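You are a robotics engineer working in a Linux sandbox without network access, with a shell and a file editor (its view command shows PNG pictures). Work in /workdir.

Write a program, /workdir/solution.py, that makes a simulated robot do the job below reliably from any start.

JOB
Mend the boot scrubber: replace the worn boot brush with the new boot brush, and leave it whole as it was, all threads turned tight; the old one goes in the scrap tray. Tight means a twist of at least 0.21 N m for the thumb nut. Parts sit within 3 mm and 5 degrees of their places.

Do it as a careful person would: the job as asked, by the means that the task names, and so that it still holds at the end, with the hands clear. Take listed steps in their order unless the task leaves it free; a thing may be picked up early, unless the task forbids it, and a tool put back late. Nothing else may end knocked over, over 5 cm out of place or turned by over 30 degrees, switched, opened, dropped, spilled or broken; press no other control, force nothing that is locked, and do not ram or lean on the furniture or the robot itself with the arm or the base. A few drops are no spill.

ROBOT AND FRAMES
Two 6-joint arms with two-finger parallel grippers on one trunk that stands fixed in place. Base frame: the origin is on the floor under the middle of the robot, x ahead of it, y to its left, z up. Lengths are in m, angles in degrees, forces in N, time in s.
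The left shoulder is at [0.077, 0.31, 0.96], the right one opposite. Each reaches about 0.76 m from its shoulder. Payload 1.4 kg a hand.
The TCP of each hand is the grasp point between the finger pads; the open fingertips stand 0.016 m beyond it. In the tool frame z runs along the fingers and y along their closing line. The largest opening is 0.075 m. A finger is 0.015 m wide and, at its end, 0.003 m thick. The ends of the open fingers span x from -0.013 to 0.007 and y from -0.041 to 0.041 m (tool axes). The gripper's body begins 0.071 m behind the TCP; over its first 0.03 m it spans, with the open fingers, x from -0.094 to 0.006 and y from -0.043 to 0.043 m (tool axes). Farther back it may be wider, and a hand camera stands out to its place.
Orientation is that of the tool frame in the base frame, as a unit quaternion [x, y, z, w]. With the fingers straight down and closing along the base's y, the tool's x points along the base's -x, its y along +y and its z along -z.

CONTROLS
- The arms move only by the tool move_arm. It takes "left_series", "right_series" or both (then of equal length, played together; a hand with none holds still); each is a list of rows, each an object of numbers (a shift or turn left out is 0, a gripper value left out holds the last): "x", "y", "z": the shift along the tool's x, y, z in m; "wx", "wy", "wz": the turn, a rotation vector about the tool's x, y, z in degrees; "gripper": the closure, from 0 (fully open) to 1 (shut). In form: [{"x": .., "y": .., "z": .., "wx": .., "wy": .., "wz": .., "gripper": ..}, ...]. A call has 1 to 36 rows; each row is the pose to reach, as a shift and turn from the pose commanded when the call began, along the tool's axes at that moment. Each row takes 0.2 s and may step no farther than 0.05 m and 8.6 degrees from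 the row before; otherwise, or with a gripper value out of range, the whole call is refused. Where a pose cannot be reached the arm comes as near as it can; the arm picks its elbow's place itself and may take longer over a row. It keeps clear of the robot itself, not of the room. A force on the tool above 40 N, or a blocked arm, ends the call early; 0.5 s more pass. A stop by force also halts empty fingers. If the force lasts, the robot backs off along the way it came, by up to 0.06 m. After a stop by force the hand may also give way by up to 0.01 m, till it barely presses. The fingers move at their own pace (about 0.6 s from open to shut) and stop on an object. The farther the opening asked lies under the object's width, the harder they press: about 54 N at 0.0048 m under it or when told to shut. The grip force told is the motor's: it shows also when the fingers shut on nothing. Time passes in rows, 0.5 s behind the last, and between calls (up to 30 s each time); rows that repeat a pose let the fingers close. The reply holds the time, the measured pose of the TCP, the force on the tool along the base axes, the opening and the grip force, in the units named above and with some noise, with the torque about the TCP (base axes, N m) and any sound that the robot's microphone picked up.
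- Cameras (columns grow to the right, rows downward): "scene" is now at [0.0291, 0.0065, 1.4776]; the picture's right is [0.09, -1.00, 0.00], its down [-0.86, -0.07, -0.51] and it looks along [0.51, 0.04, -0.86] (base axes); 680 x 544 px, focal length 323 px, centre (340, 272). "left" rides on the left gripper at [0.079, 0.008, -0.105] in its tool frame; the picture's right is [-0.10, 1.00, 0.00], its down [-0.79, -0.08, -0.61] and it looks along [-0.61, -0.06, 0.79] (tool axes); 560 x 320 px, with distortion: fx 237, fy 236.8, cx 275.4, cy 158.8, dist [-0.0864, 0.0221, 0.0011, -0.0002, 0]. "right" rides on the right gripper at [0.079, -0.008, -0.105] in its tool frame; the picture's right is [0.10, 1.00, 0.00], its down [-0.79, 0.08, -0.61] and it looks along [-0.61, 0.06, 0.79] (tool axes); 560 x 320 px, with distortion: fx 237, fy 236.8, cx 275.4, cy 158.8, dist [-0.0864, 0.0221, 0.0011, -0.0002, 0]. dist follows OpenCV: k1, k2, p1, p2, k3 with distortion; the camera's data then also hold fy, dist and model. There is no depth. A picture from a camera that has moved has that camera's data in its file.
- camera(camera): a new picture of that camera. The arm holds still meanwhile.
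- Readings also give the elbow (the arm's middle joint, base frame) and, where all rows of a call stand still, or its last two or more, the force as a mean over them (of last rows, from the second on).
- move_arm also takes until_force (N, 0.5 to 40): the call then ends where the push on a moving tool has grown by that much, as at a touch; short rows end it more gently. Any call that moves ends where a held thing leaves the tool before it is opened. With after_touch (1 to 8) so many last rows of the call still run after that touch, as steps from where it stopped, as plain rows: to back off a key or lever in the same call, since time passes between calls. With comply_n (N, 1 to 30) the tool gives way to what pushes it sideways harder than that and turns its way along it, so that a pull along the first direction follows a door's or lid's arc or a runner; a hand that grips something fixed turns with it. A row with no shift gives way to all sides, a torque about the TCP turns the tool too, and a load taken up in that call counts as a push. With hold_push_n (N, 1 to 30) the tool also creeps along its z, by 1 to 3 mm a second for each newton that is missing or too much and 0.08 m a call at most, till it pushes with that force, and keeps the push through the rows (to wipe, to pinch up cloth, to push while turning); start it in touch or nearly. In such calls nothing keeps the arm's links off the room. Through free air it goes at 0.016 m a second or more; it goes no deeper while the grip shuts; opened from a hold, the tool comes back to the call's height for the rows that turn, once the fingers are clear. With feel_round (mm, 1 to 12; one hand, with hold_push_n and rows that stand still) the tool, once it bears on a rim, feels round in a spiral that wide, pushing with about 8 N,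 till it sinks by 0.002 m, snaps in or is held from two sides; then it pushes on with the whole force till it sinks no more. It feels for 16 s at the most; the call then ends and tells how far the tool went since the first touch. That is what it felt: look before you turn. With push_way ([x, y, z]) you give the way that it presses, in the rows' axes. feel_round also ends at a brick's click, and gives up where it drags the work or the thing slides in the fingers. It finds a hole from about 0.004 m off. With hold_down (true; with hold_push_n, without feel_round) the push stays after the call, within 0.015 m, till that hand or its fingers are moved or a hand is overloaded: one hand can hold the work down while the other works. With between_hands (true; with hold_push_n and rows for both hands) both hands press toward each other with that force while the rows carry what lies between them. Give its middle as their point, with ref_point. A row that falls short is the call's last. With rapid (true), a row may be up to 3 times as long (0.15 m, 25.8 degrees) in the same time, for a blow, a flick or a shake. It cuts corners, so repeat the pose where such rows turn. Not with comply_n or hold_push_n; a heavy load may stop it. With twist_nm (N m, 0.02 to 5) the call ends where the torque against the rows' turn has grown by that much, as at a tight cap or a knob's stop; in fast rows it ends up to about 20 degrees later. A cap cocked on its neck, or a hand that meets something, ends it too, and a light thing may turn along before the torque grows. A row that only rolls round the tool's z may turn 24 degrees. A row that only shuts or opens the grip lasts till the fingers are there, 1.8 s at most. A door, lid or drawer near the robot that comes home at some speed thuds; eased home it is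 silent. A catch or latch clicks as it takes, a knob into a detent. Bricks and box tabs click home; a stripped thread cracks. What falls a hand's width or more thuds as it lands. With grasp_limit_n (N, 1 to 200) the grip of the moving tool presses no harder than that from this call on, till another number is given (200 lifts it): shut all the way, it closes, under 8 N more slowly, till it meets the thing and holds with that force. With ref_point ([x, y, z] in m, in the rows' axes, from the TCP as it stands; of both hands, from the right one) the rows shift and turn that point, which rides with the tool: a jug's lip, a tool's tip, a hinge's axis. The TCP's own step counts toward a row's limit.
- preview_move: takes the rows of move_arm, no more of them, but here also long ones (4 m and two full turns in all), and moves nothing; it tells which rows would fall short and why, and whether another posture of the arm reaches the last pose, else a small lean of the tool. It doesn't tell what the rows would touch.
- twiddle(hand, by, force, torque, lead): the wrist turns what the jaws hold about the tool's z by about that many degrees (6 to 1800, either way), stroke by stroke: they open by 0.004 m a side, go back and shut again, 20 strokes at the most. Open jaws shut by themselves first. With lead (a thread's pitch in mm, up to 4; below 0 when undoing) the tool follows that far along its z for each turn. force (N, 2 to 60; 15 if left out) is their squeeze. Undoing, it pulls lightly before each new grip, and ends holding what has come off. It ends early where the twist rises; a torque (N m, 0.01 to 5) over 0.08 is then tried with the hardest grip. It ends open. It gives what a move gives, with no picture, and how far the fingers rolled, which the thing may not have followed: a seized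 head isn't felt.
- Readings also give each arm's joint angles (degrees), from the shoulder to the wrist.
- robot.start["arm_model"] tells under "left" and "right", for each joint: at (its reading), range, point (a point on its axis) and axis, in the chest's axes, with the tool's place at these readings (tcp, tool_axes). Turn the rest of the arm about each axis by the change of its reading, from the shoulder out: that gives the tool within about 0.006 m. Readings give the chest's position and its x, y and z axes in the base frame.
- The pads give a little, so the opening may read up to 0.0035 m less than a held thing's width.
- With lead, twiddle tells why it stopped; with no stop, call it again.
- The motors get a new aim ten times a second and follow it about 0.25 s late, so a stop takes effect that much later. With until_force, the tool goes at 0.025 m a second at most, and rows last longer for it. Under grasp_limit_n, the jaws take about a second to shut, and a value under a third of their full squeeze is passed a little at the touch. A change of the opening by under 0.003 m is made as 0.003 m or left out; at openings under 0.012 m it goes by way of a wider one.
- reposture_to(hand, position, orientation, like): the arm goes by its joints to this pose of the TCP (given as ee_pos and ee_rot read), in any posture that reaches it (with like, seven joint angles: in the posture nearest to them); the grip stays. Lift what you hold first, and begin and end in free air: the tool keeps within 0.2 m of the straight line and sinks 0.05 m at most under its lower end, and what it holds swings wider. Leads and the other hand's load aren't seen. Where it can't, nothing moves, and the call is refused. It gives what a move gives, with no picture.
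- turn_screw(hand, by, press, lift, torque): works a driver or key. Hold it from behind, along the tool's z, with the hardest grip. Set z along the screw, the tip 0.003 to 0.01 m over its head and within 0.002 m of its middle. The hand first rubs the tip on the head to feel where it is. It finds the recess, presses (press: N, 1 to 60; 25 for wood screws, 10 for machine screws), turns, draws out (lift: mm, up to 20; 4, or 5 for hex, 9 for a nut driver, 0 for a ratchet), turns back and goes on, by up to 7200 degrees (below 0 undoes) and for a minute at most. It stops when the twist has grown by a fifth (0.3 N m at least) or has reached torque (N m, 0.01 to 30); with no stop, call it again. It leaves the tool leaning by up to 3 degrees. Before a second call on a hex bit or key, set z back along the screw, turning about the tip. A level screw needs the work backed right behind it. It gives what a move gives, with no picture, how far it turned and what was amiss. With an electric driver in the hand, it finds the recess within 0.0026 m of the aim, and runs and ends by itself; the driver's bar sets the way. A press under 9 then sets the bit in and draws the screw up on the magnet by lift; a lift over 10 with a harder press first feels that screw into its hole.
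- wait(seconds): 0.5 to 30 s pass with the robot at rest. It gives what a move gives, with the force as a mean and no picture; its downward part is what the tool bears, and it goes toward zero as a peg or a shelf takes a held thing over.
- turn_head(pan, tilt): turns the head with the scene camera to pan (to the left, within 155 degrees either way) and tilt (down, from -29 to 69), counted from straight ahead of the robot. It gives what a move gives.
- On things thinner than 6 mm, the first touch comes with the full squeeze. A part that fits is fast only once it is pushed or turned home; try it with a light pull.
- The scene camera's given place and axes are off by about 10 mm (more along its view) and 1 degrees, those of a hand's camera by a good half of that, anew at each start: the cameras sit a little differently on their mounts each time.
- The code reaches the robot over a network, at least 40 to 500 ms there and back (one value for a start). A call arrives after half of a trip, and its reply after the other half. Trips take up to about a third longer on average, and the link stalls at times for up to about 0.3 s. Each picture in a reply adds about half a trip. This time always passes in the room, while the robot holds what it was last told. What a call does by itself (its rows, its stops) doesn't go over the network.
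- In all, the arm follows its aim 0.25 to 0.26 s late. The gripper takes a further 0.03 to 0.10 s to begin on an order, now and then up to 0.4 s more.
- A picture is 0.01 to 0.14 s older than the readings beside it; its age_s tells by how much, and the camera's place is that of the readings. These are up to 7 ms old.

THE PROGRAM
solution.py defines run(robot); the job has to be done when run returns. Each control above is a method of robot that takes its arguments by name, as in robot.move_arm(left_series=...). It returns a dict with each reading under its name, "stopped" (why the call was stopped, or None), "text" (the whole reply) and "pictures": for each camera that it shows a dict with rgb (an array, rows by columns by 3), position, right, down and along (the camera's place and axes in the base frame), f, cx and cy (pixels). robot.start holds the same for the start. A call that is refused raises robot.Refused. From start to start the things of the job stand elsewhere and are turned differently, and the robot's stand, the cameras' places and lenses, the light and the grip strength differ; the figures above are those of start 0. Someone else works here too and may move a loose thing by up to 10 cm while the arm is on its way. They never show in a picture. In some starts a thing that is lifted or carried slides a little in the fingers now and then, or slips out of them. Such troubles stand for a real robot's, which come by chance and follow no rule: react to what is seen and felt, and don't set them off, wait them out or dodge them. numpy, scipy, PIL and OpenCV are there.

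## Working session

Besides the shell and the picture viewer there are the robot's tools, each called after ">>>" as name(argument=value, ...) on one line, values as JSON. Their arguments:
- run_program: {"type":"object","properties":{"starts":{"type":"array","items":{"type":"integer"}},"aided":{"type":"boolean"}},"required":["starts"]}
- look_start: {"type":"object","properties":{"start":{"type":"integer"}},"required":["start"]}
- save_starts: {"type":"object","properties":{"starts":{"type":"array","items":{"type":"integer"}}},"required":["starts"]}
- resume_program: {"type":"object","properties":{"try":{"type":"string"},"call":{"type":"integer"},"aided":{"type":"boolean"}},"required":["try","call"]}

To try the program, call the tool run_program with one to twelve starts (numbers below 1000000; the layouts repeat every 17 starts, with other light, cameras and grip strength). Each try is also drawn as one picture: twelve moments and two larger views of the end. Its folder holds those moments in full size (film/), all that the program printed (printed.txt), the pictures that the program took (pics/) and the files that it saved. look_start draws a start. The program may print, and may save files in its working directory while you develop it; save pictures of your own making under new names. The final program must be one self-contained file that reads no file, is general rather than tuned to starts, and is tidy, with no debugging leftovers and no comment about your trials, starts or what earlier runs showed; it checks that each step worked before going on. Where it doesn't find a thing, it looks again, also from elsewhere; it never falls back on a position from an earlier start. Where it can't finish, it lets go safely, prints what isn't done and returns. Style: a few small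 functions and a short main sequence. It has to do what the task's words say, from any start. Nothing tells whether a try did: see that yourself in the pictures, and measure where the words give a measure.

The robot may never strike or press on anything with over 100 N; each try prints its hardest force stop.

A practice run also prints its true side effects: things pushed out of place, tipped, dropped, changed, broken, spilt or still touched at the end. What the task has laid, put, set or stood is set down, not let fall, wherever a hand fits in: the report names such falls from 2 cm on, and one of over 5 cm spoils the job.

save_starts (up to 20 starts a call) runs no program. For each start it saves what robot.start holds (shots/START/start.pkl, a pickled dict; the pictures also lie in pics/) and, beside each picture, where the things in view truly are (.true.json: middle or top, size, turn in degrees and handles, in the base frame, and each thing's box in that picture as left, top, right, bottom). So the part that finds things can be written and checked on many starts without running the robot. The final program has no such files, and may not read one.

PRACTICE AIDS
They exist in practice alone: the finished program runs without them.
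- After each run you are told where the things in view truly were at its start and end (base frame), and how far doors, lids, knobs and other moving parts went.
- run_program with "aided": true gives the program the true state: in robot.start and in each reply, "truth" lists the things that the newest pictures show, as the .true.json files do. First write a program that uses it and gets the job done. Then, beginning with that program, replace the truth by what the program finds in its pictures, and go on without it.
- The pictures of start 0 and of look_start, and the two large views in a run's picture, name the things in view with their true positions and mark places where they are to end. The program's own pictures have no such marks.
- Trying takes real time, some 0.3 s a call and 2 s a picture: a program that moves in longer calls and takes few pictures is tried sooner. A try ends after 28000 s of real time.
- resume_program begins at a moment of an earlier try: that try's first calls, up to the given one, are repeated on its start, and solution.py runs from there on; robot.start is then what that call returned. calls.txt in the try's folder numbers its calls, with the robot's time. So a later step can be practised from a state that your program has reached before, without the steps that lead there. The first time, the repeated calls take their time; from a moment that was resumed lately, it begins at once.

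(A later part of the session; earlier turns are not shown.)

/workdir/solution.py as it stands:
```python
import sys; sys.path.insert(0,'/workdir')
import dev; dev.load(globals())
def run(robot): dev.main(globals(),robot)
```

```bash
cd /workdir && ls && wc -l src/* && cat res.sh && cat merge.py && cat dev.py
```

```text
__pycache__
bal.py
crop.py
det.py
dev.py
dims.py
drops.py
ed.py
ends.py
exp1.py
exp2.py
kin.py
lg.py
lg.sh
lib0.py
ls.sh
merge.py
mont.py
off.py
pics
plantest.py
res.sh
runs
shots
solution.py
src
start0
story.py
t1.py
t2.py
t3.py
t4.py
t5.py
t6.py
t7.py
t8.py
t9.py
tmp
top.py
vis0.py
   79 src/a_geom.py
  115 src/b_shapes.py
  186 src/c_vision.py
  191 src/d_arm.py
  139 src/e_world.py
  177 src/g_calibrate.py
  290 src/h_carry.py
  105 src/i_nuts.py
  110 src/j_fallen.py
  156 src/k_askew.py
   44 src/z_main.py
 1592 total
#!/bin/bash
# res.sh RUN STATE [last]  -> solution.py resumes after that step; no args: whole job
if [ -z "$1" ]; then A=""; else A=",resume='/workdir/runs/$1/state_$2.pkl',first=$(($2+1)),last=${3:-99}"; grep "saved $2 " runs/$1/dbg.txt; fi
cat > solution.py <<F
import sys; sys.path.insert(0,'/workdir')
import dev; dev.load(globals())
def run(robot): dev.main(globals(),robot$A)
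F
"""the tidy single file: the sources without the DEBUG calls"""
import dev,re,sys
s=dev.source()
s=re.sub(r'^[ ]*(if [^\n]*: )?DEBUG\(.*\n','',s,flags=re.M)
assert 'DEBUG' not in s
open(sys.argv[1] if len(sys.argv)>1 else 'solution.py','w').write(s.rstrip()+'\n')
compile(s,'s','exec'); print(s.count('\n'),'lines; longest',max(map(len,s.split('\n'))))
"""development helpers: join the sources, log to files"""
import glob,pickle,os,cv2,numpy as np
def source(): return ''.join(open(f).read() for f in sorted(glob.glob('/workdir/src/*.py')))
N=[0]; LOGF=[None]; FITS=[]
def log(*a):
    if LOGF[0] is None: LOGF[0]=open('dbg.txt','a')
    with np.printoptions(precision=2,suppress=True,linewidth=200):
        print(*a,file=LOGF[0],flush=True)
def overlay(view,uv,ok,s=2):
    im=cv2.resize(view.rgb[:,:,::-1],None,fx=s,fy=s,interpolation=cv2.INTER_CUBIC)
    for p,o in zip(uv,ok):
        cv2.circle(im,tuple((((p+0.5)*s-0.5)*16).astype(int)),16,(0,255,0) if o else (255,0,255),-1,cv2.LINE_AA,4)
    return im
MOVES=[]; SAVE=[True]; LAST=[0]
def DEBUG(kind,*a):
    if kind=='fit':
        FITS.append(a); del FITS[:-40]
        if SAVE[0]:
            N[0]+=1; os.makedirs('fits',exist_ok=True); cv2.imwrite('fits/%03d.jpg'%N[0],overlay(*a),[1,80]); LAST[0]=(N[0],len(a[2]))
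    elif kind=='input':
        if SAVE[0]:
            v=a[0]; os.makedirs('fits',exist_ok=True)
            if getattr(v,'file',None) is None: v.file='fits/v%03d.png'%(N[0]+1); cv2.imwrite(v.file,v.rgb[:,:,::-1])
            pk=lambda P:[p.__dict__ for p in P]
            pickle.dump(({k:x for k,x in v.__dict__.items() if k not in('rgb','colour','hand')},pk(a[1]),a[2],a[3],pk(a[4]),a[5]),open('fits/%03d.pkl'%(N[0]+1),'wb'))
    elif kind=='move':
        arm,opt,n=a; r=arm.reply
        MOVES.append((arm.name,arm.aim,arm.joints,n,opt,arm.load and arm.load.name,arm.closure,arm.force,r['time_s']))
        ex=[l for l in r['text'].split('\n') if not l.startswith(('left_','right_','time','chest','head','left joints','right joints'))]
        log('  t%.1f'%r['time_s'],arm.name[0],'n',n,arm.pose[:3,3]*1000,'F',arm.force,'Tz',r[arm.name+'_ft_torque'][2],'w',round(arm.opening*1000,1),'g',r[arm.name+'_grip_force'],opt or '',*ex)
    else:
        log(kind,*a,*(['fit',LAST[0]] if kind=='look' else []))
        if kind=='askew' and ROBOT[0]: log('    truth',short(ROBOT[0].seen,a[0].split()[-1 if 'frame' in a[0] else 0]),short(ROBOT[0].seen,'scrubber base'))
        if kind in('lies','spots'): log('    truth',[t for t in short(ROBOT[0].seen,'nut')])
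        if kind in('put','MISHAP','aligned','found') and ROBOT[0]: log('    truth',ROBOT[0].n,*short(ROBOT[0].last if kind=='put' else ROBOT[0].seen,'scrubber base','boot','frame','nut','tray'))
def load(g):
    g['DEBUG']=DEBUG; g['log']=log
    exec(compile(source(),'joined','exec'),g)
class Proxy:
    """counts calls; keeps the newest truth"""
    def __init__(s,robot,n=0):
        s.r=robot; s.n=n; s.start=robot.start; s.Refused=robot.Refused; s.truth={}; s.seen={}; s.note(robot.start)
    def note(s,rep):
        for t in rep.get('truth') or []:
            k=t['name']
            if k=='thumb nut':
                old=[kk for kk in s.truth if kk.startswith('nut')]
                near=[kk for kk in old if np.linalg.norm(np.array(s.truth[kk]['centre'])-t['centre'])<0.02]
                k=near[0] if near else 'nut%d'%len(old)
            s.truth[k]=t
        s.last=rep
        if rep.get('truth'): s.seen=rep
    def __getattr__(s,k):
        f=getattr(s.r,k)
        def g(**a):
            rep=f(**a); s.n+=1; s.note(rep); return rep
        return g
def short(rep,*keys):
    return [(t['name'][:9],*[round(c*1000) for c in t['centre']],t.get('yaw'),t.get('tilt')) for t in rep.get('truth') or [] if 'centre' in t and any(k in t['name'] for k in keys)]
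def save(world,tag):
    ix=lambda t: None if t is None else world.things.index(t)
    st={'n':world.robot.n,'arms':[{k:v for k,v in a.__dict__.items() if k not in('robot','reply')}|{'load':ix(a.load)} for a in world.arms],
        'poses':[(t.pose,ix(t.host),t.seated) for t in world.things],'extra':{k:v for k,v in world.__dict__.items() if isinstance(v,(np.ndarray,float,int))}}
    pickle.dump(st,open('state_%s.pkl'%tag,'wb')); log('== saved',tag,'call',world.robot.n)
def restore(g,robot,path):
    st=pickle.load(open(path,'rb'))
    class R: start=pickle.load(open(os.path.dirname(path)+'/start.pkl','rb'))
    pickle.dump(R.start,open('start.pkl','wb'))
    w=g['World'](R); w.robot=Proxy(robot,st['n']); th=lambda i: None if i is None else w.things[i]
    for a,d in zip(w.arms,st['arms']): d.pop('limits',0); a.__dict__.update(d); a.robot=w.robot; a.load=th(a.load)
    for t,(p,h,*s) in zip(w.things,st['poses']): t.pose=p; t.host=th(h); t.seated=s[0] if s else t is w.worn
    w.__dict__.update(st['extra']); r=w.robot.wait(seconds=.5)
    for a in w.arms: a.read(r)
    return w
def main(g,robot,resume=None,first=0,last=99):
    import traceback
    if resume: w=restore(g,robot,resume)
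    else: pickle.dump(robot.start,open('start.pkl','wb')); w=g['World'](Proxy(robot))
    ROBOT[0]=w.robot
    for i,(name,f,*a) in enumerate(g['job'](w)):
        if not first<=i<=last: continue
        log('=====',i,name)
        try: f(w,*a)
        except Exception as e: log('FAILED',i,name,repr(e),traceback.format_exc()[-700:]); print('FAILED',name,e); break
        save(w,str(i))
    else: log('ALL DONE')
    pickle.dump(MOVES,open('moves.pkl','wb'))
    for a in w.arms: g['let_go'](a); g['go_home'](a)
    w.robot.camera(camera='scene')
ROBOT=[None]
def midway(g,robot,run,state,call,t):
    """the world of a saved state, with the arms as they were commanded at time t"""
    w=restore(g,robot,f'/workdir/runs/{run}/state_{state}.pkl'); w.robot.n=call+1; ROBOT[0]=w.robot
    M=pickle.load(open(f'/workdir/runs/{run}/moves.pkl','rb'))
    for a in w.arms:
        m=[m for m in M if m[0]==a.name and m[-1]<=t+.06][-1]; a.aim,a.closure,a.load=m[1],m[6],None; a.drag=a.drag*0; a.sag=a.aim-a.joints
    return w
```

```bash
cd /workdir && cat src/a_geom.py src/b_shapes.py src/c_vision.py
```

```text
from contextlib import suppress
from copy import copy
from functools import cache
from itertools import combinations, product

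import cv2
import numpy as np
from numpy.linalg import inv, norm
from scipy.optimize import least_squares
from scipy.spatial import ConvexHull
from scipy.spatial.transform import Rotation


class Failed(Exception):
    """A step did not work and cannot be made good."""


class Mishap(Failed):
    """A step did not work; it can be tried again after a new look."""


# ---------------------------------------------------------------- poses (4 x 4 matrices)

def shift(x=0.0, y=0.0, z=0.0):
    pose = np.eye(4)
    pose[:3, 3] = x, y, z
    return pose


def from_vector(v):
    """Pose from a shift and a rotation vector."""
    pose = shift(*v[:3])
    pose[:3, :3] = cv2.Rodrigues(np.array(v[3:], float))[0]
    return pose


def to_vector(pose):
    return np.r_[pose[:3, 3], Rotation.from_matrix(pose[:3, :3]).as_rotvec()]


def turn(x=0.0, y=0.0, z=0.0):
    return from_vector(np.radians([0, 0, 0, x, y, z]))


def from_axes(axes, position):
    pose = shift(*position)
    pose[:3, :3] = Rotation.from_matrix(np.transpose(axes)).as_matrix()
    return pose


def apply(pose, points):
    return np.asarray(points) @ pose[:3, :3].T + pose[:3, 3]


def yaw_of(pose):
    return np.degrees(np.arctan2(pose[1, 0], pose[0, 0]))


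def tilt_of(pose):
    return np.degrees(np.arccos(np.clip(pose[2, 2], -1, 1)))


def level(pose):
    return shift(*pose[:3, 3]) @ turn(z=yaw_of(pose))


def gap(a, b):
    """Distance (m) and angle (degrees) between two poses."""
    v = to_vector(inv(a) @ b)
    return norm(v[:3]), np.degrees(norm(v[3:]))


def between(a, b, t):
    return a @ from_vector(to_vector(inv(a) @ b) * t)


DOWN = turn(y=180)  # fingers down, hand camera on the robot's side


# ---------------------------------------------------------------- shapes of the things (mm)

COLOURS = dict(red=(160, 62, 56), wood=(210, 160, 98), brass=(160, 125, 30), steel=(150, 150, 143),
               black=(55, 54, 54), mud=(75, 62, 48), tan=(105, 82, 52), straw=(185, 145, 45), stalk=(210, 190, 135),
               grey=(135, 137, 140), hand=(85, 85, 87), bench=(82, 90, 74), pale=(190, 190, 185))
OPPONENT = np.array([[1, -1, 0], [0, 1, -1], [0.1, 0.2, 0.1]])  # red-green, yellow-blue, brightness


class Part:
    """A convex piece of one colour. Only a sharp one has an outline worth fitting."""

    def __init__(self, corners_mm, colour, sharp=True):
        self.corners = np.array(corners_mm, float) / 1000
        self.faces = np.unique(ConvexHull(self.corners).equations.round(7), axis=0)
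        self.colour, self.sharp = OPPONENT @ COLOURS[colour], sharp

    def at(self, pose):
        moved = copy(self)
        moved.corners, moved.faces = apply(pose, self.corners), self.faces @ inv(pose)
        return moved


def skin(parts):
    """Points along the edges of the parts, some millimetres apart."""
    sides = [part.corners[list(ends)] for part in parts
             for ends in {pair for face in ConvexHull(part.corners).simplices for pair in combinations(sorted(face), 2)}]
    points = np.vstack([np.linspace(a, b, int(norm(a - b) / 0.005) + 2) for a, b in sides])
    return points[np.unique(np.round(points / 0.004), axis=0, return_index=True)[1]]


def clearance(points, parts):
    """How far the points are from the parts; negative inside one."""
    return min((points @ part.faces[:, :3].T + part.faces[:, 3]).max(1).min() for part in parts)


def box(xs, ys, zs, bevel=0.0):
    signs = np.array([[i, j, k] for i in (-1, 1) for j in (-1, 1) for k in (-1, 1)])
    middle, half = np.mean([xs, ys, zs], 1), np.ptp([xs, ys, zs], axis=1) / 2
    ways = np.vstack([np.eye(3), (1 - np.eye(3)) * 0.707]) if bevel else [np.zeros(3)]
    return np.vstack([middle + signs * (half - bevel + bevel * way) for way in ways])


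def drum(rings, x=0.0):
    a = np.linspace(0, 2 * np.pi, 32, endpoint=False)
    return np.vstack([np.c_[x + r * np.cos(a), r * np.sin(a), np.full(32, z)] for r, z in rings])


def hand_parts(opening, side):
    """The fingers and the gripper's body in the tool frame; the two hands mirror each other."""
    waist = [(7.4, 5.9, -12.8), (7.4, 0.3, -12.8), (-27.5, 0.3, -12.8), (-27.5, 3.9, -12.8)]
    tip = waist + [(x, y, 11.7) for x in (7.4, -1) for y in (-0.1, 1.9)] + [(-5.3, -0.1, 15.2)]
    pieces = [(box((-4, 5.9), (-20, 34.8), (-76, -64.2)) - [0, opening * 500, 0]) * [1, -side, 1]]
    for way, shoulder, (x, y, z) in ((side, (7.4, 22.2, -52.4), (4.5, 24.1, -70.1)),
                                     (-side, (7.4, 23.4, -55.5), (7.4, 23.8, -63.2))):
        root = waist + [shoulder, (x, y, z), (x, 5, z), (-58.3, 2.7, -47.1), (-80, 5, z), (-80, y, z)]
        pieces += [(np.array(piece) + [0, opening * 500, 0]) * [1, way, 1] for piece in (tip, root)]
    return [Part(piece, "hand") for piece in pieces] + [Part(box((-90, 1), (-42, 42), (-100, -68)), "hand", False)]


@cache
def hand_room(width, opening):
    """Parts and skin of the room that a hand with its camera takes up as it shuts from opening to width."""
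    finger = np.array([(x, y, z) for x, thick, z in ((7.4, 3, 11.7), (-13, 3, 15), (7.4, 24, -71), (-94, 24, -71))
                       for y in (width * 500, opening * 500 + thick)])
    pieces = finger, finger * [1, -1, 1], box((-94, 6), (-43, 43), (-101, -71)), box((60, 100), (-28, 28), (-125, -90))
    parts = [Part(piece, "hand") for piece in pieces]
    return parts, skin(parts)


def base_parts():
    parts = [Part(box((-160, 160), (-100, 100), (4, 18.3), 1.5), "red"),
             Part(box((-140, 140), (-80, 80), (-20, 18)), "bench", False),
             Part(box((-100, 100), (-31, 31), (18, 23.5)), "red", False)]
    for s in (-1, 1):
        parts += [Part(box((-70, 70), (84.4 * s, 98.2 * s), (18, 77.9), 2), "wood"),
                  Part(box((-62, 62), (60 * s, 85 * s), (38, 76)), "black", False),
                  Part(drum([(11, 18), (11, 36.5)], 125 * s), "red"),
                  Part(drum([(4, 36), (4, 55.5), (2.5, 57)], 125 * s), "steel")]
    return parts


def frame_parts():
    end = np.array([(x, s * y, z) for x, y in ((74.7, 30), (137, 30), (145, 22)) for s in (-1, 1) for z in (0, 3)])
    pieces = end, box((-75, 75), (22.3, 30), (0, 3)), box((77, 79.8), (-26.8, 26.8), (3, 23.6))
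    holes = [Part(drum([(4.5, 3), (4.5, 3.1)], 125 * s), "black") for s in (-1, 1)]
    return [Part(piece * [s, s, 1], "steel") for piece in pieces for s in (-1, 1)] + holes


@cache
def nut_parts(tilt):
    """A nut that rests tipped so far about y. Lying flat, its side mirrors the ground and shows no outline."""
    radius, aslant, tipped = 16.3 if tilt else 15.5, 0 < tilt < 180, turn(y=tilt) @ shift(z=-0.0118)
    parts = [Part(drum([(8.5, 0), (8.5, 6.7)]), "brass", aslant),
             Part(drum([(radius - 0.3, 6.7), (radius, 7.2)]), "brass", tilt > 0),
             Part(drum([(radius, 7.2), (radius, 16.5)]), "brass", aslant),
             Part(drum([(radius, 16.5), (radius - 0.3, 17)]), "brass", tilt < 180)]
    lowest = min(apply(tipped, part.corners)[:, 2].min() for part in parts)
    bores = [Part(drum([(4.2, z), (4.2, z + 0.1)]), "black") for z in (-0.1, 17)]
    return [part.at(shift(z=-lowest) @ tipped) for part in parts + bores]


def brush_parts(worn):
    board = box((-95, 95), (-26, 26), (0, 18.3), 1.2)
    if worn:
        return [Part(board, "tan"), Part(box((-69, 69), (-20, 20), (18, 39)), "mud", False)]
    return [Part(board, "wood"), Part(box((-69, 69), (-18.5, 18.5), (18, 43)), "stalk", False),
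            Part(box((-69, 69), (-18.5, 18.5), (43, 43.3)), "straw")]


def tray_parts():
    return ([Part(box((-65, 65), (-120, 120), (0, 4)), "grey")]
            + [Part(box((62 * s, 65 * s), (-120, 120), (0, 30)), "grey") for s in (-1, 1)]
            + [Part(box((-65, 65), (117 * s, 120 * s), (0, 30)), "grey") for s in (-1, 1)])


# ---------------------------------------------------------------- fitting shapes to pictures

CELL = 0.003  # the grain of maps of the bench


class View:
    """A picture with its lens and the camera's pose."""

    def __init__(self, picture):
        self.rgb, self.hand = picture["rgb"], []
        self.pose = from_axes([picture[k] for k in ("right", "down", "along")], picture["position"])
        self.focal = np.array([picture["f"], picture.get("fy", picture["f"])])
        self.centre = np.array([picture["cx"], picture["cy"]])
        self.lens = np.array(picture.get("dist", np.zeros(5)), float)
        self.colour = cv2.GaussianBlur((self.rgb @ OPPONENT.T).astype(np.float32), (0, 0), 0.6)

    def pixels(self, points):
        x, y = np.moveaxis(points[..., :2] / np.maximum(points[..., 2:], 1e-3), -1, 0)
        k1, k2, p1, p2, k3 = self.lens
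        r = np.minimum(x * x + y * y, 4)
        g = 1 + r * (k1 + r * (k2 + r * k3))
        return np.stack([x * g + 2 * p1 * x * y + p2 * (r + 2 * x * x),
                         y * g + 2 * p2 * x * y + p1 * (r + 2 * y * y)], -1) * self.focal + self.centre

    def shows(self, points, margin=4):
        uv = self.pixels(points)
        return ((uv > margin) & (uv < np.array(self.rgb.shape[1::-1]) - margin - 1)).all(-1) & (points[..., 2] > 0.02)

    def sample(self, uv):
        return cv2.remap(self.colour, uv.astype(np.float32), None, cv2.INTER_LINEAR, borderMode=cv2.BORDER_REPLICATE)

    def black_out(self, parts):
        """Blank what these parts, given in the camera's frame, cover."""
        for part in parts:
            if part.corners[:, 2].min() > 0.03:
                cv2.fillConvexPoly(self.colour, cv2.convexHull(np.int32(self.pixels(part.corners))), 0)

    def from_above(self, middle, cells):
        """The picture as a map of the plane through middle, so many cells to each side; and what it covers."""
        x, y = np.mgrid[-cells:cells + 1, -cells:cells + 1][::-1] * CELL
        points = apply(inv(self.pose) @ middle, np.stack([x, y, 0 * x], -1))
        return self.sample(self.pixels(points)), self.shows(points)


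def depth_to(part, rays):
    """How far each ray from the origin goes before it enters the part (infinite if it misses)."""
    slope = rays @ part.faces[:, :3].T
    reach = -part.faces[:, 3] / np.where(slope == 0, 1e-12, slope)
    enter, leave = np.where(slope < 0, reach, -np.inf).max(1), np.where(slope >= 0, reach, np.inf).min(1)
    return np.where((enter < leave) & (leave > 0), enter, np.inf)


def outline(part, step):
    """Points on the part's outline as seen from the origin, step radians apart, with outward normals."""
    points, towards = part.corners, -part.faces[np.argmax(part.faces[:, 3]), :3]
    if not part.sharp or (points @ towards).min() <= 0:
        return np.zeros((0, 6))
    flat = points @ np.linalg.svd([towards])[2][1:].T / (points @ towards)[:, None]
    start = points[cv2.convexHull((flat * 1000).astype(np.float32), returnPoints=False)[:, 0]]
    end = np.roll(start, -1, axis=0)
    normals = np.cross(start, end)
    length = norm(normals, axis=1) / norm(start, axis=1) / norm(end, axis=1)
    ends = np.cumsum(length)
    at = np.arange(step / 2, ends[-1], step)
    k = np.searchsorted(ends, at)
    t = ((ends[k] - at) / length[k])[:, None]
    normals = normals[k] / norm(normals[k], axis=1, keepdims=True)
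    return np.c_[start[k] * t + end[k] * (1 - t), -normals * np.sign(normals @ points.mean(0))[:, None]]


def visible_edges(view, parts, others):
    """Outline points that nothing hides, their normals in the picture, and the colours to both sides.

    Where nothing known lies behind a point, it may be the dark bench or something pale."""
    pixel, scene = 1 / view.focal[0], parts + others
    rims = [outline(part, 3 * pixel) for part in parts]
    owner, rims = np.repeat(np.arange(len(parts)), [len(r) for r in rims]), np.vstack(rims)
    seen = view.shows(rims[:, :3])
    points, outward, owner = rims[seen, :3], rims[seen, 3:], owner[seen]
    rays = points / norm(points, axis=1, keepdims=True)
    inside, outside = (np.array([depth_to(part, rays + s * 1.5 * pixel * outward) for part in scene]) for s in (-1, 1))
    colours = np.array([part.colour for part in scene])
    behind = np.array([np.where(np.isfinite(outside.min(0))[:, None], colours[outside.argmin(0)], OPPONENT @ COLOURS[ground])
                       for ground in ("bench", "pale")])
    keep = ((inside.argmin(0) == owner) & np.isfinite(inside.min(0)) & (outside.min(0) > norm(points, axis=1) - 0.004)
            & (norm(colours[owner] - behind, axis=2).max(0) > 20))
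    uv = view.pixels(points)
    normal = (view.pixels(points + 1e-4 * np.cross(outward, rays)) - uv)[:, ::-1] * [1, -1]
    normal *= np.sign(((view.pixels(points + 1e-4 * outward) - uv) * normal).sum(1, keepdims=True))
    return points[keep], normal[keep] / norm(normal[keep], axis=1, keepdims=True), colours[owner[keep]], behind[:, keep]


def match_edges(view, uv, normal, front, behind, reach):
    """Search along each normal for the expected colour step, in light or shade: where it is, and how clear."""
    along = np.arange(-reach - 1, reach + 1.01, 0.5)
    lines = uv[:, None] + along[:, None] * normal[:, None]
    colour = np.mean([view.sample(lines + side * normal[:, None, ::-1] * [1, -1]) for side in (-1.5, 0, 1.5)], 0)
    step = (front - behind)[:, :, None]
    size = np.maximum(norm(step, axis=3, keepdims=True), 20)
    light = np.clip((colour[:, :-4] + colour[:, 4:])[..., 2] / (front + behind)[..., 2:], 0.4, 1.3)
    change = (colour[:, :-4] - colour[:, 4:]) / size
    like = (change * step / size).sum(3)
    unlike = np.sqrt(np.maximum((change ** 2).sum(3) - like ** 2, 0))
    left, middle, right, along = like[..., :-2], like[..., 1:-1], like[..., 2:], along[3:-3]
    score = np.minimum((like - unlike / 2) / light, 0.35)[..., 1:-1] * (1 - 0.4 * (along / reach) ** 2)
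    score = np.where((middle >= left) & (middle > right), score, -1)
    best = score.max(2).argmax(0), np.arange(len(uv)), score.max(0).argmax(1)
    fine = (left - right)[best] / np.minimum((left + right - 2 * middle)[best], -1e-6) / 4
    return uv + (along[best[2]] + np.clip(fine, -0.5, 0.5))[:, None] * normal, np.clip((score[best] - 0.06) / 0.15, 0, 1)


def fit_outline(view, parts, guess, spread, others=(), reach=12):
    """Pose of the parts in the camera's frame, near guess, and the share of their outline that was found.

    spread is the doubt about guess, in mm and degrees along the parts' own axes."""
    DEBUG("input", view, parts, guess, spread, others, reach)
    prior = np.diag(np.r_[np.array(spread[:3]) / 1000, np.radians(spread[3:])] ** -2.0)
    pose, nudges = guess, [from_vector(e) for e in np.eye(6) * 1e-5]
    for reach in np.r_[np.geomspace(reach, 4, 3 + int(reach / 5)), 4]:
        points, normal, front, behind = visible_edges(view, [part.at(pose) for part in parts], list(others))
        if len(points) < 10:
            return guess, 0.0
        found, clear = match_edges(view, view.pixels(points), normal, front, behind, reach)
        local, blur = apply(inv(pose), points), np.maximum(0.6, 0.0004 * view.focal[0] / points[:, 2])

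        def misses(at):
            return ((view.pixels(apply(at, local)) - found) * normal).sum(1)

        for scale in np.maximum(blur, reach / np.array([[2], [4], [6], [8]])):
            miss = misses(pose)
            slope = np.array([misses(pose @ nudge) - miss for nudge in nudges]) * 1e5
            weighted = slope * clear / (scale ** 2 + miss ** 2) / 4
            pull = weighted @ miss + prior @ to_vector(inv(guess) @ pose)
            pose = pose @ from_vector(-np.linalg.solve(weighted @ slope.T + prior, pull))
    DEBUG("fit", view, view.pixels(apply(pose, local)), (clear > 0.2) & (abs(misses(pose)) < 2 * blur))
    return pose, np.mean((clear > 0.2) & (abs(misses(pose)) < 2 * blur))


def plan_of(parts):
    """A map of the parts with a rim of bare bench."""
    half = (abs(np.vstack([part.corners for part in parts])[:, :2]).max(0) / CELL).astype(int) + 4
    plan = np.full((*(2 * half[::-1] + 1), 3), OPPONENT @ COLOURS["bench"], np.float32)
    for part in sorted(parts, key=lambda part: part.corners[:, 2].max()):
        rim = cv2.convexHull(np.int32(np.round(part.corners[:, :2] / CELL + half)))
        cv2.fillConvexPoly(plan, rim, part.colour.tolist())
    return cv2.GaussianBlur(plan, (0, 0), 1)


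def likely_places(view, parts, middle, radius, count=6):
    """Level poses within radius of middle where the picture is most like the parts, the best first."""
    plan, height = plan_of(parts), np.mean([part.corners[:, 2].max() for part in parts])
    contrast, found = np.sum((plan - plan.mean((0, 1))) ** 2), []
    for yaw in range(0, 180 if plan.shape[0] != plan.shape[1] else 1, 6):
        seen = view.from_above(middle @ turn(z=yaw) @ shift(z=height), int(radius / CELL) + max(plan.shape) // 2)[0]
        likeness, strength = (cv2.matchTemplate(seen, plan, way) for way in (cv2.TM_CCOEFF_NORMED, cv2.TM_CCOEFF))
        score = likeness * np.clip(strength / contrast / 0.25, 0, 1)
        for cell in np.argwhere((score == cv2.dilate(score, np.ones((9, 9)))) & (score > 0.2)):
            x, y = (cell - np.array(score.shape) // 2)[::-1] * CELL
            if np.hypot(x, y) < radius:
                found.append((score[tuple(cell)], middle @ turn(z=yaw) @ shift(x, y)))
    places = []
    for score, pose in sorted(found, key=lambda f: -f[0]):
        if len(places) < count and all(gap(pose, other)[0] > 0.025 for _, other in places):
            places.append((score, pose))
    return places


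def brass_map(view, middle, cells):
    """A map of how much each spot looks like a nut: a small patch of deep yellow, or of glare."""
    seen, covered = view.from_above(middle, cells)
    red, green, blue = cv2.split(seen @ inv(OPPONENT).T + 5)
    yellow = np.float32(covered & ((blue < 0.5 * green) & (0.55 * red < green) & (green < red) | (red > 250)))
    return cv2.GaussianBlur(yellow, (0, 0), 3) - cv2.GaussianBlur(yellow, (0, 0), 9)


def bare_bench(view, middle, cells):
    """A map of how far each spot of the plain green bench top is from anything else."""
    seen, covered = view.from_above(middle, cells)
    rgb = seen @ inv(OPPONENT).T / np.percentile(view.rgb, 88, axis=(0, 1))
    tone = cv2.GaussianBlur(np.log(np.maximum(rgb, 0.01)), (0, 0), 1.5)
    green = covered & (tone @ [-0.5, 1, -0.5] > 0.06)
    rough = cv2.morphologyEx(tone.mean(2), cv2.MORPH_GRADIENT, np.ones((3, 3))) > 0.13
    bare = green & ~rough & (abs(tone - np.median(tone[green], 0)).max(2) < 0.4)
    return cv2.distanceTransform(cv2.medianBlur(np.uint8(bare), 5), cv2.DIST_L2, 5) * CELL
```

```bash
cd /workdir && cat src/d_arm.py src/e_world.py
```

```text
# ---------------------------------------------------------------- the arms

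JOINTS = [0, 1, 3, 4, 5, 6]  # the third of the seven readings is a blank
STICKING = np.radians([0.21, 0.68, 0.4, 0.34, 0.3, 0.29])  # how far a moving joint trails its command
SPARE_BEND = np.radians([0, 0, 27, 0, 0, 0])  # a straighter elbow leaves no reach in hand
FULL_OPENING, ROW_TIME = 0.075, 0.2


class Arm:
    """One arm. Poses are true tool poses: the joint readings corrected by what its camera has shown."""

    def __init__(self, robot, name):
        self.robot, self.name, self.side = robot, name, 1 if name == "left" else -1
        model, chest = robot.start["arm_model"][name], np.array(robot.start["chest position"])
        self.zero, self.range = np.radians(model["at"])[JOINTS], np.radians(model["range"])[JOINTS]
        self.points, self.axes = np.array(model["point"])[JOINTS] + chest, np.array(model["axis"])[JOINTS]
        self.axes /= norm(self.axes, axis=1, keepdims=True)
        self.tool = from_axes(model["tool_axes"], model["tcp"] + chest)
        self.offsets = np.zeros(6)
        self.read(robot.start)
        self.aim, self.closure, self.load, self.grasp = self.joints, 0.0, None, None
        self.drag, self.sag, self.learning = np.zeros(6), np.zeros(6), 1.0
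        self.mount = inv(self.forward(self.joints)[0]) @ View(robot.start["pictures"][name]).pose

    @property
    def limits(self):
        """The joints' limits hold for the readings as well as for the true angles."""
        return self.range - np.c_[np.minimum(self.offsets, 0), np.maximum(self.offsets, 0)]

    def forward(self, joints):
        """Tool pose and Jacobian."""
        pose, axes, points = np.eye(4), [], []
        for axis, point, angle in zip(self.axes, self.points, joints - self.zero):
            axes.append(pose[:3, :3] @ axis)
            points.append(apply(pose, point))
            pose = pose @ from_vector(np.r_[point, axis * angle]) @ shift(*-point)
        pose = pose @ self.tool
        return pose, np.c_[np.cross(axes, pose[:3, 3] - points), axes].T

    def inverse(self, goal, joints):
        """Joint angles for a tool pose, limits aside, or None if the arm is too short."""
        for _ in range(25):
            pose, jacobian = self.forward(joints)
            miss = np.r_[goal[:3, 3] - pose[:3, 3], cv2.Rodrigues(goal[:3, :3] @ pose[:3, :3].T)[0][:, 0]]
            if abs(miss).max() < 1e-5:
                return joints
            step = np.linalg.solve(jacobian.T @ jacobian + 1e-6 * np.eye(6), jacobian.T @ miss)
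            joints = joints + step * min(1, 0.5 / abs(step).max())
        return None

    def bearing(self, pose):
        return np.degrees(np.arctan2(*(pose[:2, 3] - self.points[0, :2])[::-1]))

    def roll(self, pose):
        """How far a tool pose is turned from the arm's own direction."""
        return (yaw_of(pose @ DOWN) - self.bearing(pose) + 180) % 360 - 180

    def solve(self, goal):
        """The joint readings at which the tool is truly at goal, or None."""
        azimuth, roll = np.radians([self.bearing(goal), self.roll(goal)])
        joints = self.inverse(goal, np.array([azimuth * self.axes[0, 2], 0.6, 1.2, 1.1, np.pi / 2, roll * self.side]))
        return None if joints is None else joints - self.offsets

    def slack(self, *goals):
        """Degrees left to the nearest joint limit over these poses; negative if one is out of reach."""
        worst = np.inf
        for goal in goals:
            joints = self.solve(goal)
            if joints is None:
                return -90.0
            worst = min(worst, *(joints - self.limits[:, 0] - SPARE_BEND), *(self.limits[:, 1] - joints))
        return np.degrees(worst)

    def eased(self, goal, tips=range(0, 11, 2), margin=0):
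        """The pose tipped outward by the first of these angles that brings it within reach, else by the best."""
        pivot, tried = shift(*goal[:3, 3]) @ turn(z=self.bearing(goal)), []
        for tip in tips:
            pose = pivot @ turn(y=-tip) @ inv(pivot) @ goal
            tried.append((self.slack(pose), pose))
            if tried[-1][0] > margin:
                break
        return max(tried, key=lambda t: t[0])[1]

    def reaches(self, goal, margin):
        """Whether a pose is so many degrees inside the joints' limits; a margin below 0 allows that much tipping."""
        return self.slack(self.eased(goal, range(0, 1 - margin, 2)) if margin < 0 else goal) > max(margin, 0)

    def read(self, reply):
        self.reply, self.opening = reply, reply[self.name + "_gripper_width"]
        self.force, self.twist = np.array(reply[self.name + "_ft_force"]), reply[self.name + "_ft_torque"][2]
        told = from_axes(Rotation.from_quat(reply[self.name + "_ee_rot"]).as_matrix().T, reply[self.name + "_ee_pos"])
        rough = np.radians(reply[self.name + "_joint angles"])[JOINTS]
        fine = self.inverse(told, rough)
        self.joints = rough if fine is None else rough + np.clip(fine - rough, -0.005, 0.005)

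    @property
    def pose(self):
        return self.forward(self.joints + self.offsets)[0]

    def send(self, aims, closures, **options):
        """Play joint commands as the rows of one call."""
        start, rows = inv(self.forward(self.aim)[0]), []
        for aim, closure in zip(aims, closures):
            v = to_vector(start @ self.forward(aim)[0])
            rows.append(dict(zip(("x", "y", "z", "wx", "wy", "wz", "gripper"),
                                 np.r_[v[:3], np.degrees(v[3:]), closure].tolist())))
        self.read(self.robot.move_arm(**{self.name + "_series": rows}, **options))
        self.aim, self.closure = aims[-1], closures[-1]
        whole = not self.reply["stopped"] and "out of reach" not in self.reply["text"]
        if not whole or "hold_push_n" in options:
            self.aim, self.drag, self.sag, self.learning = self.joints, np.zeros(6), np.zeros(6), 1.0
        DEBUG("move", self, options, len(rows))
        return whole

    def play(self, path, closures=None, touching=False, **options):
        """Follow joint postures, aiming past each by what friction and load hold back. True if nothing stopped it."""
        rows, at = [(self.aim, self.closure)], self.joints
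        longest, widest = (0.05, 25) if options.get("rapid") else (0.048, 8.4)
        for joints, closure in zip(path, closures or [self.closure] * len(path)):
            last, moves = rows[-1][0], abs(joints - at) > 0.001
            self.drag, at = np.where(moves, np.sign(joints - at) * STICKING, self.drag), np.where(moves, joints, at)
            aim = np.where(moves, at + self.drag + self.sag, last)
            aim = np.clip(aim, self.limits[:, 0] + 0.006, self.limits[:, 1] - 0.006)
            distance, angle = gap(self.forward(last)[0], self.forward(aim)[0])
            count = int(max(distance / longest, angle / widest) * 1.03) + 1
            rows += [(last + (aim - last) * (k + 1) / count, closure) for k in range(count)]
        whole = all(self.send(*zip(*rows[k:k + 36]), **options) for k in range(1, len(rows), 36))
        if whole and not touching:
            self.sag = self.sag + self.learning * (self.aim - self.drag - self.sag - self.joints)
            self.learning = 0.6
        return whole

    def postures(self, poses):
        path = [self.solve(self.eased(pose)) for pose in poses]
        if any(joints is None for joints in path):
            raise Mishap("a place is out of reach")
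        return path

    def travel(self, *goals):
        """Go by the joints through these poses."""
        path = [self.joints]
        for joints in self.postures(goals):
            poses = [self.forward(path[-1] + (joints - path[-1]) * t)[0] for t in np.linspace(0, 1, 5)]
            count = int(max(max(d / 0.035, a / 14) for d, a in map(gap, poses, poses[1:])) * 4) + 1
            path += list(np.linspace(path[-1], joints, count + 1)[1:])
        return self.play(path[1:], rapid=True)

    def line(self, *goals, speed=0.08, **options):
        """Move the tool in straight lines through these poses."""
        poses = [self.pose]
        for goal in goals:
            start, (distance, angle) = poses[-1], gap(poses[-1], goal)
            count = int(max(distance / speed / ROW_TIME, angle / 6)) + 1
            poses += [between(start, goal, (k + 1) / count) for k in range(count)]
        return self.play(self.postures(poses[1:]), **options)

    def settle(self, goal, within=0.001):
        """Creep up on goal till the readings say that the tool is there."""
        sag, before = self.sag, self.pose
        for attempt in range(5):
            distance, angle = gap(self.pose, goal)
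            if attempt > 1 and distance > 0.002: DEBUG("settle", attempt, round(distance * 1000, 1))
            if distance < within and angle < 0.7:
                return
            if attempt > 1 and distance > 0.006 and gap(self.pose, before)[0] < 0.0015:
                self.sag = sag
                self.relax()
                raise Mishap(f"the {self.name} hand met something")
            before = self.pose
            self.line(goal, goal, goal, speed=max(0.02, distance * 1.5))

    def relax(self):
        """Stop pressing on whatever the tool touches."""
        self.drag = np.zeros(6)
        self.send([self.joints + self.sag], [self.closure])

    def grip(self, opening):
        """Open the fingers so far, or shut them hard; returns the opening reached."""
        self.send([self.aim], [1 - opening / FULL_OPENING])
        self.learning = 1.0
        return self.opening

    def snap(self):
        view = View(self.robot.camera(camera=self.name)["pictures"][self.name])
        view.pose = self.pose @ self.mount
        if self.load:
            self.load.pose = self.pose @ inv(self.grasp)
        view.hand = [part.at(inv(self.mount)) for part in hand_parts(self.opening, self.side)]
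        return view


# ---------------------------------------------------------------- what is known of the bench

BENCH = 0.78
WORK_AREA, MAP_CELLS = shift(0.42, 0.1, BENCH) @ turn(z=180), 200
PLATE_TOP, BRUSH_SEAT, FRAME_SEAT, NUT_SEAT = 0.0183, 0.019, 0.037, 0.040
STUD_SPAN, PITCH, THREAD_LENGTH = 0.125, 0.00125, 0.0075
LEVEL = 6  # a thing that is tilted by more degrees lies askew
# doubt about a pose, in mm and degrees along and about the thing's own axes
ROUGHLY, RESTING = (15, 15, 8, 2, 2, 5), (15, 15, 4, 2, 2, 5)
CLOSELY, IN_HAND = (4, 4, 3, 1, 1, 1.5), (4, 0.7, 2, 0.3, 4, 0.7)


class Thing:
    """Something on the bench; its origin is the middle of its foot.

    It is gripped across its width, at the height hold and at one of the offsets along it, the first if possible."""

    def __init__(self, name, parts, width=0.0, hold=0.0, offsets=(0,), turns=(0, 180)):
        self.name, self.parts, self.skin = name, parts, skin(parts)
        self.full_width, self.hold, self.offsets, self.turns = width, hold, offsets, turns
        self.pose, self.size, self.host, self.seated, self.mishaps = shift(x=-5), self.skin.max(), None, False, 0
        self.grip_across(np.eye(4), width)

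    def grip_across(self, grip, width, leeway=0.004):
        """From now on the fingers are to close along the y axis of grip, on that width."""
        self.grip, self.width, self.leeway, self.opening = grip, width, leeway, min(width + 0.018, FULL_OPENING)

    def least_share(self):
        """How much of its outline has to be seen before it is gripped."""
        return 0.35 if tilt_of(self.pose) > LEVEL else max(0.45, 0.78 - 0.15 * self.mishaps)

    def heights(self, pose):
        return apply(pose, self.skin)[:, 2]


class Nut(Thing):
    def __init__(self, name):
        super().__init__(name, nut_parts(0), 0.031, 0.0115, turns=range(0, 360, 20))
        self.tilt = 0

    def tip(self, tilt):
        """Note the tilt at which it rests. Aslant, the fingers may meet it at any of its widths."""
        self.tilt, self.parts, self.leeway = tilt, nut_parts(tilt), 0.02 if tilt % 180 else 0.004

    def least_share(self):
        return 0.3 if self.tilt else super().least_share()


class Place:
    """Where a thing is to go: on a host, or on the bench. It goes in by depth; a snug place is felt for."""

    def __init__(self, host, offset, depth=0.0, snug=False):
        self.host, self.offset, self.depth, self.snug = host, offset, depth, snug

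    @property
    def pose(self):
        return self.host.pose @ self.offset if self.host else self.offset

    def turned(self, angle):
        pivot = shift(*self.offset[:3, 3])
        return Place(self.host, pivot @ turn(z=angle) @ inv(pivot) @ self.offset, self.depth, self.snug)


class World:
    def __init__(self, robot):
        self.robot, self.head_error, self.bare = robot, np.eye(4), None
        self.arms = Arm(robot, "left"), Arm(robot, "right")
        self.base, self.tray = Thing("scrubber", base_parts()), Thing("scrap tray", tray_parts())
        self.frame = Thing("scraper frame", frame_parts(), 0.06, 0.003, (-0.012, 0.0))
        self.worn = Thing("worn brush", brush_parts(True), 0.052, 0.0172, (0.0, -0.02, 0.02, -0.04, 0.04, -0.06, 0.06))
        self.new = Thing("new brush", brush_parts(False), 0.052, 0.0155, (-0.035, -0.05, -0.02, 0.0))
        self.nuts = [Nut("left nut"), Nut("right nut")]
        self.things = [self.base, self.tray, self.frame, self.worn, self.new] + self.nuts
        self.seats = {self.frame: shift(z=FRAME_SEAT), self.worn: shift(z=BRUSH_SEAT),
                      self.nuts[0]: shift(-STUD_SPAN, 0, NUT_SEAT), self.nuts[1]: shift(STUD_SPAN, 0, NUT_SEAT)}
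        for thing, seat in self.seats.items():
            thing.pose, thing.host, thing.seated = self.base.pose @ seat, self.base, True

    def group(self, thing):
        return [other for other in self.things if other is thing or other.host is thing]

    def move(self, thing, pose):
        """Note a new pose of a thing; what rests on it goes along."""
        change = pose @ inv(thing.pose)
        for other in self.group(thing):
            other.pose = change @ other.pose

    def shape(self, things, origin):
        return [part.at(inv(origin) @ thing.pose) for thing in things for part in thing.parts]

    def besides(self, thing):
        return [other for other in self.things if other not in self.group(thing)]

    def room(self, points, thing):
        return clearance(points, self.shape(self.besides(thing), np.eye(4)))

    def match(self, view, thing, guess, spread, reach):
        if thing in self.nuts and spread is not IN_HAND:  # too small to tell its distance by, so it keeps its height
            spread = *spread[:2], 1, *spread[3:]
        seen, share = fit_outline(view, self.shape(self.group(thing), thing.pose), inv(view.pose) @ guess, spread,
                                  self.shape(self.besides(thing), view.pose) + view.hand, reach)
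        DEBUG("look", thing.name, round(share, 2), to_vector(inv(guess) @ view.pose @ seen) * ([1000] * 3 + [57.3] * 3))
        return view.pose @ seen, share

    def fit(self, view, thing, spread, reach, least=0.45):
        """Correct a thing's pose from a picture. False if less than that share of its outline is seen there."""
        pose, share = self.match(view, thing, thing.pose, spread, reach)
        if share > least:
            self.move(thing, pose)
        return share > least

    def may_lie(self, thing, pose, doubt):
        """Whether a thing could rest at this pose: on something, in nothing, and not where its twin is."""
        room = self.room(apply(pose, thing.skin), thing)
        twins = [other for other in self.besides(thing) if other.width == thing.width != 0]
        return (-doubt < room and min(room, pose[2, 3] - BENCH - 0.01) < doubt
                and all(gap(pose, twin.pose)[0] > 0.025 for twin in twins))

    def search(self, view, thing, middle, radius, least=1.15):
        """Look for a thing all round middle, on the bench or on other things. False if it isn't seen.

        A place scores up to 1 for its colours and 1 for its outline, and needs the least score given."""
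        parts, found = self.shape(self.group(thing), thing.pose), []
        pose, share = self.match(view, thing, thing.pose, RESTING, 16)
        if share > 0.7 and self.may_lie(thing, pose, 0.007):
            found.append((0.6 + share, pose))
        for height in (0, PLATE_TOP, NUT_SEAT, 0.06) if thing.width else (0,):
            plane = shift(*middle[:2, 3], BENCH + height) @ turn(z=yaw_of(middle))
            for likeness, guess in likely_places(view, parts, plane, radius):
                if self.may_lie(thing, guess, 0.012):
                    pose, share = self.match(view, thing, guess, RESTING, 10)
                    if share > 0.45 and likeness + share > least and self.may_lie(thing, pose, 0.007):
                        found.append((likeness + share, pose))
                    DEBUG("cand", height, round(likeness, 2), round(share, 2), pose[:3, 3] * 1000)
        if found:
            self.move(thing, max(found, key=lambda f: f[0])[1])
        return bool(found)
```

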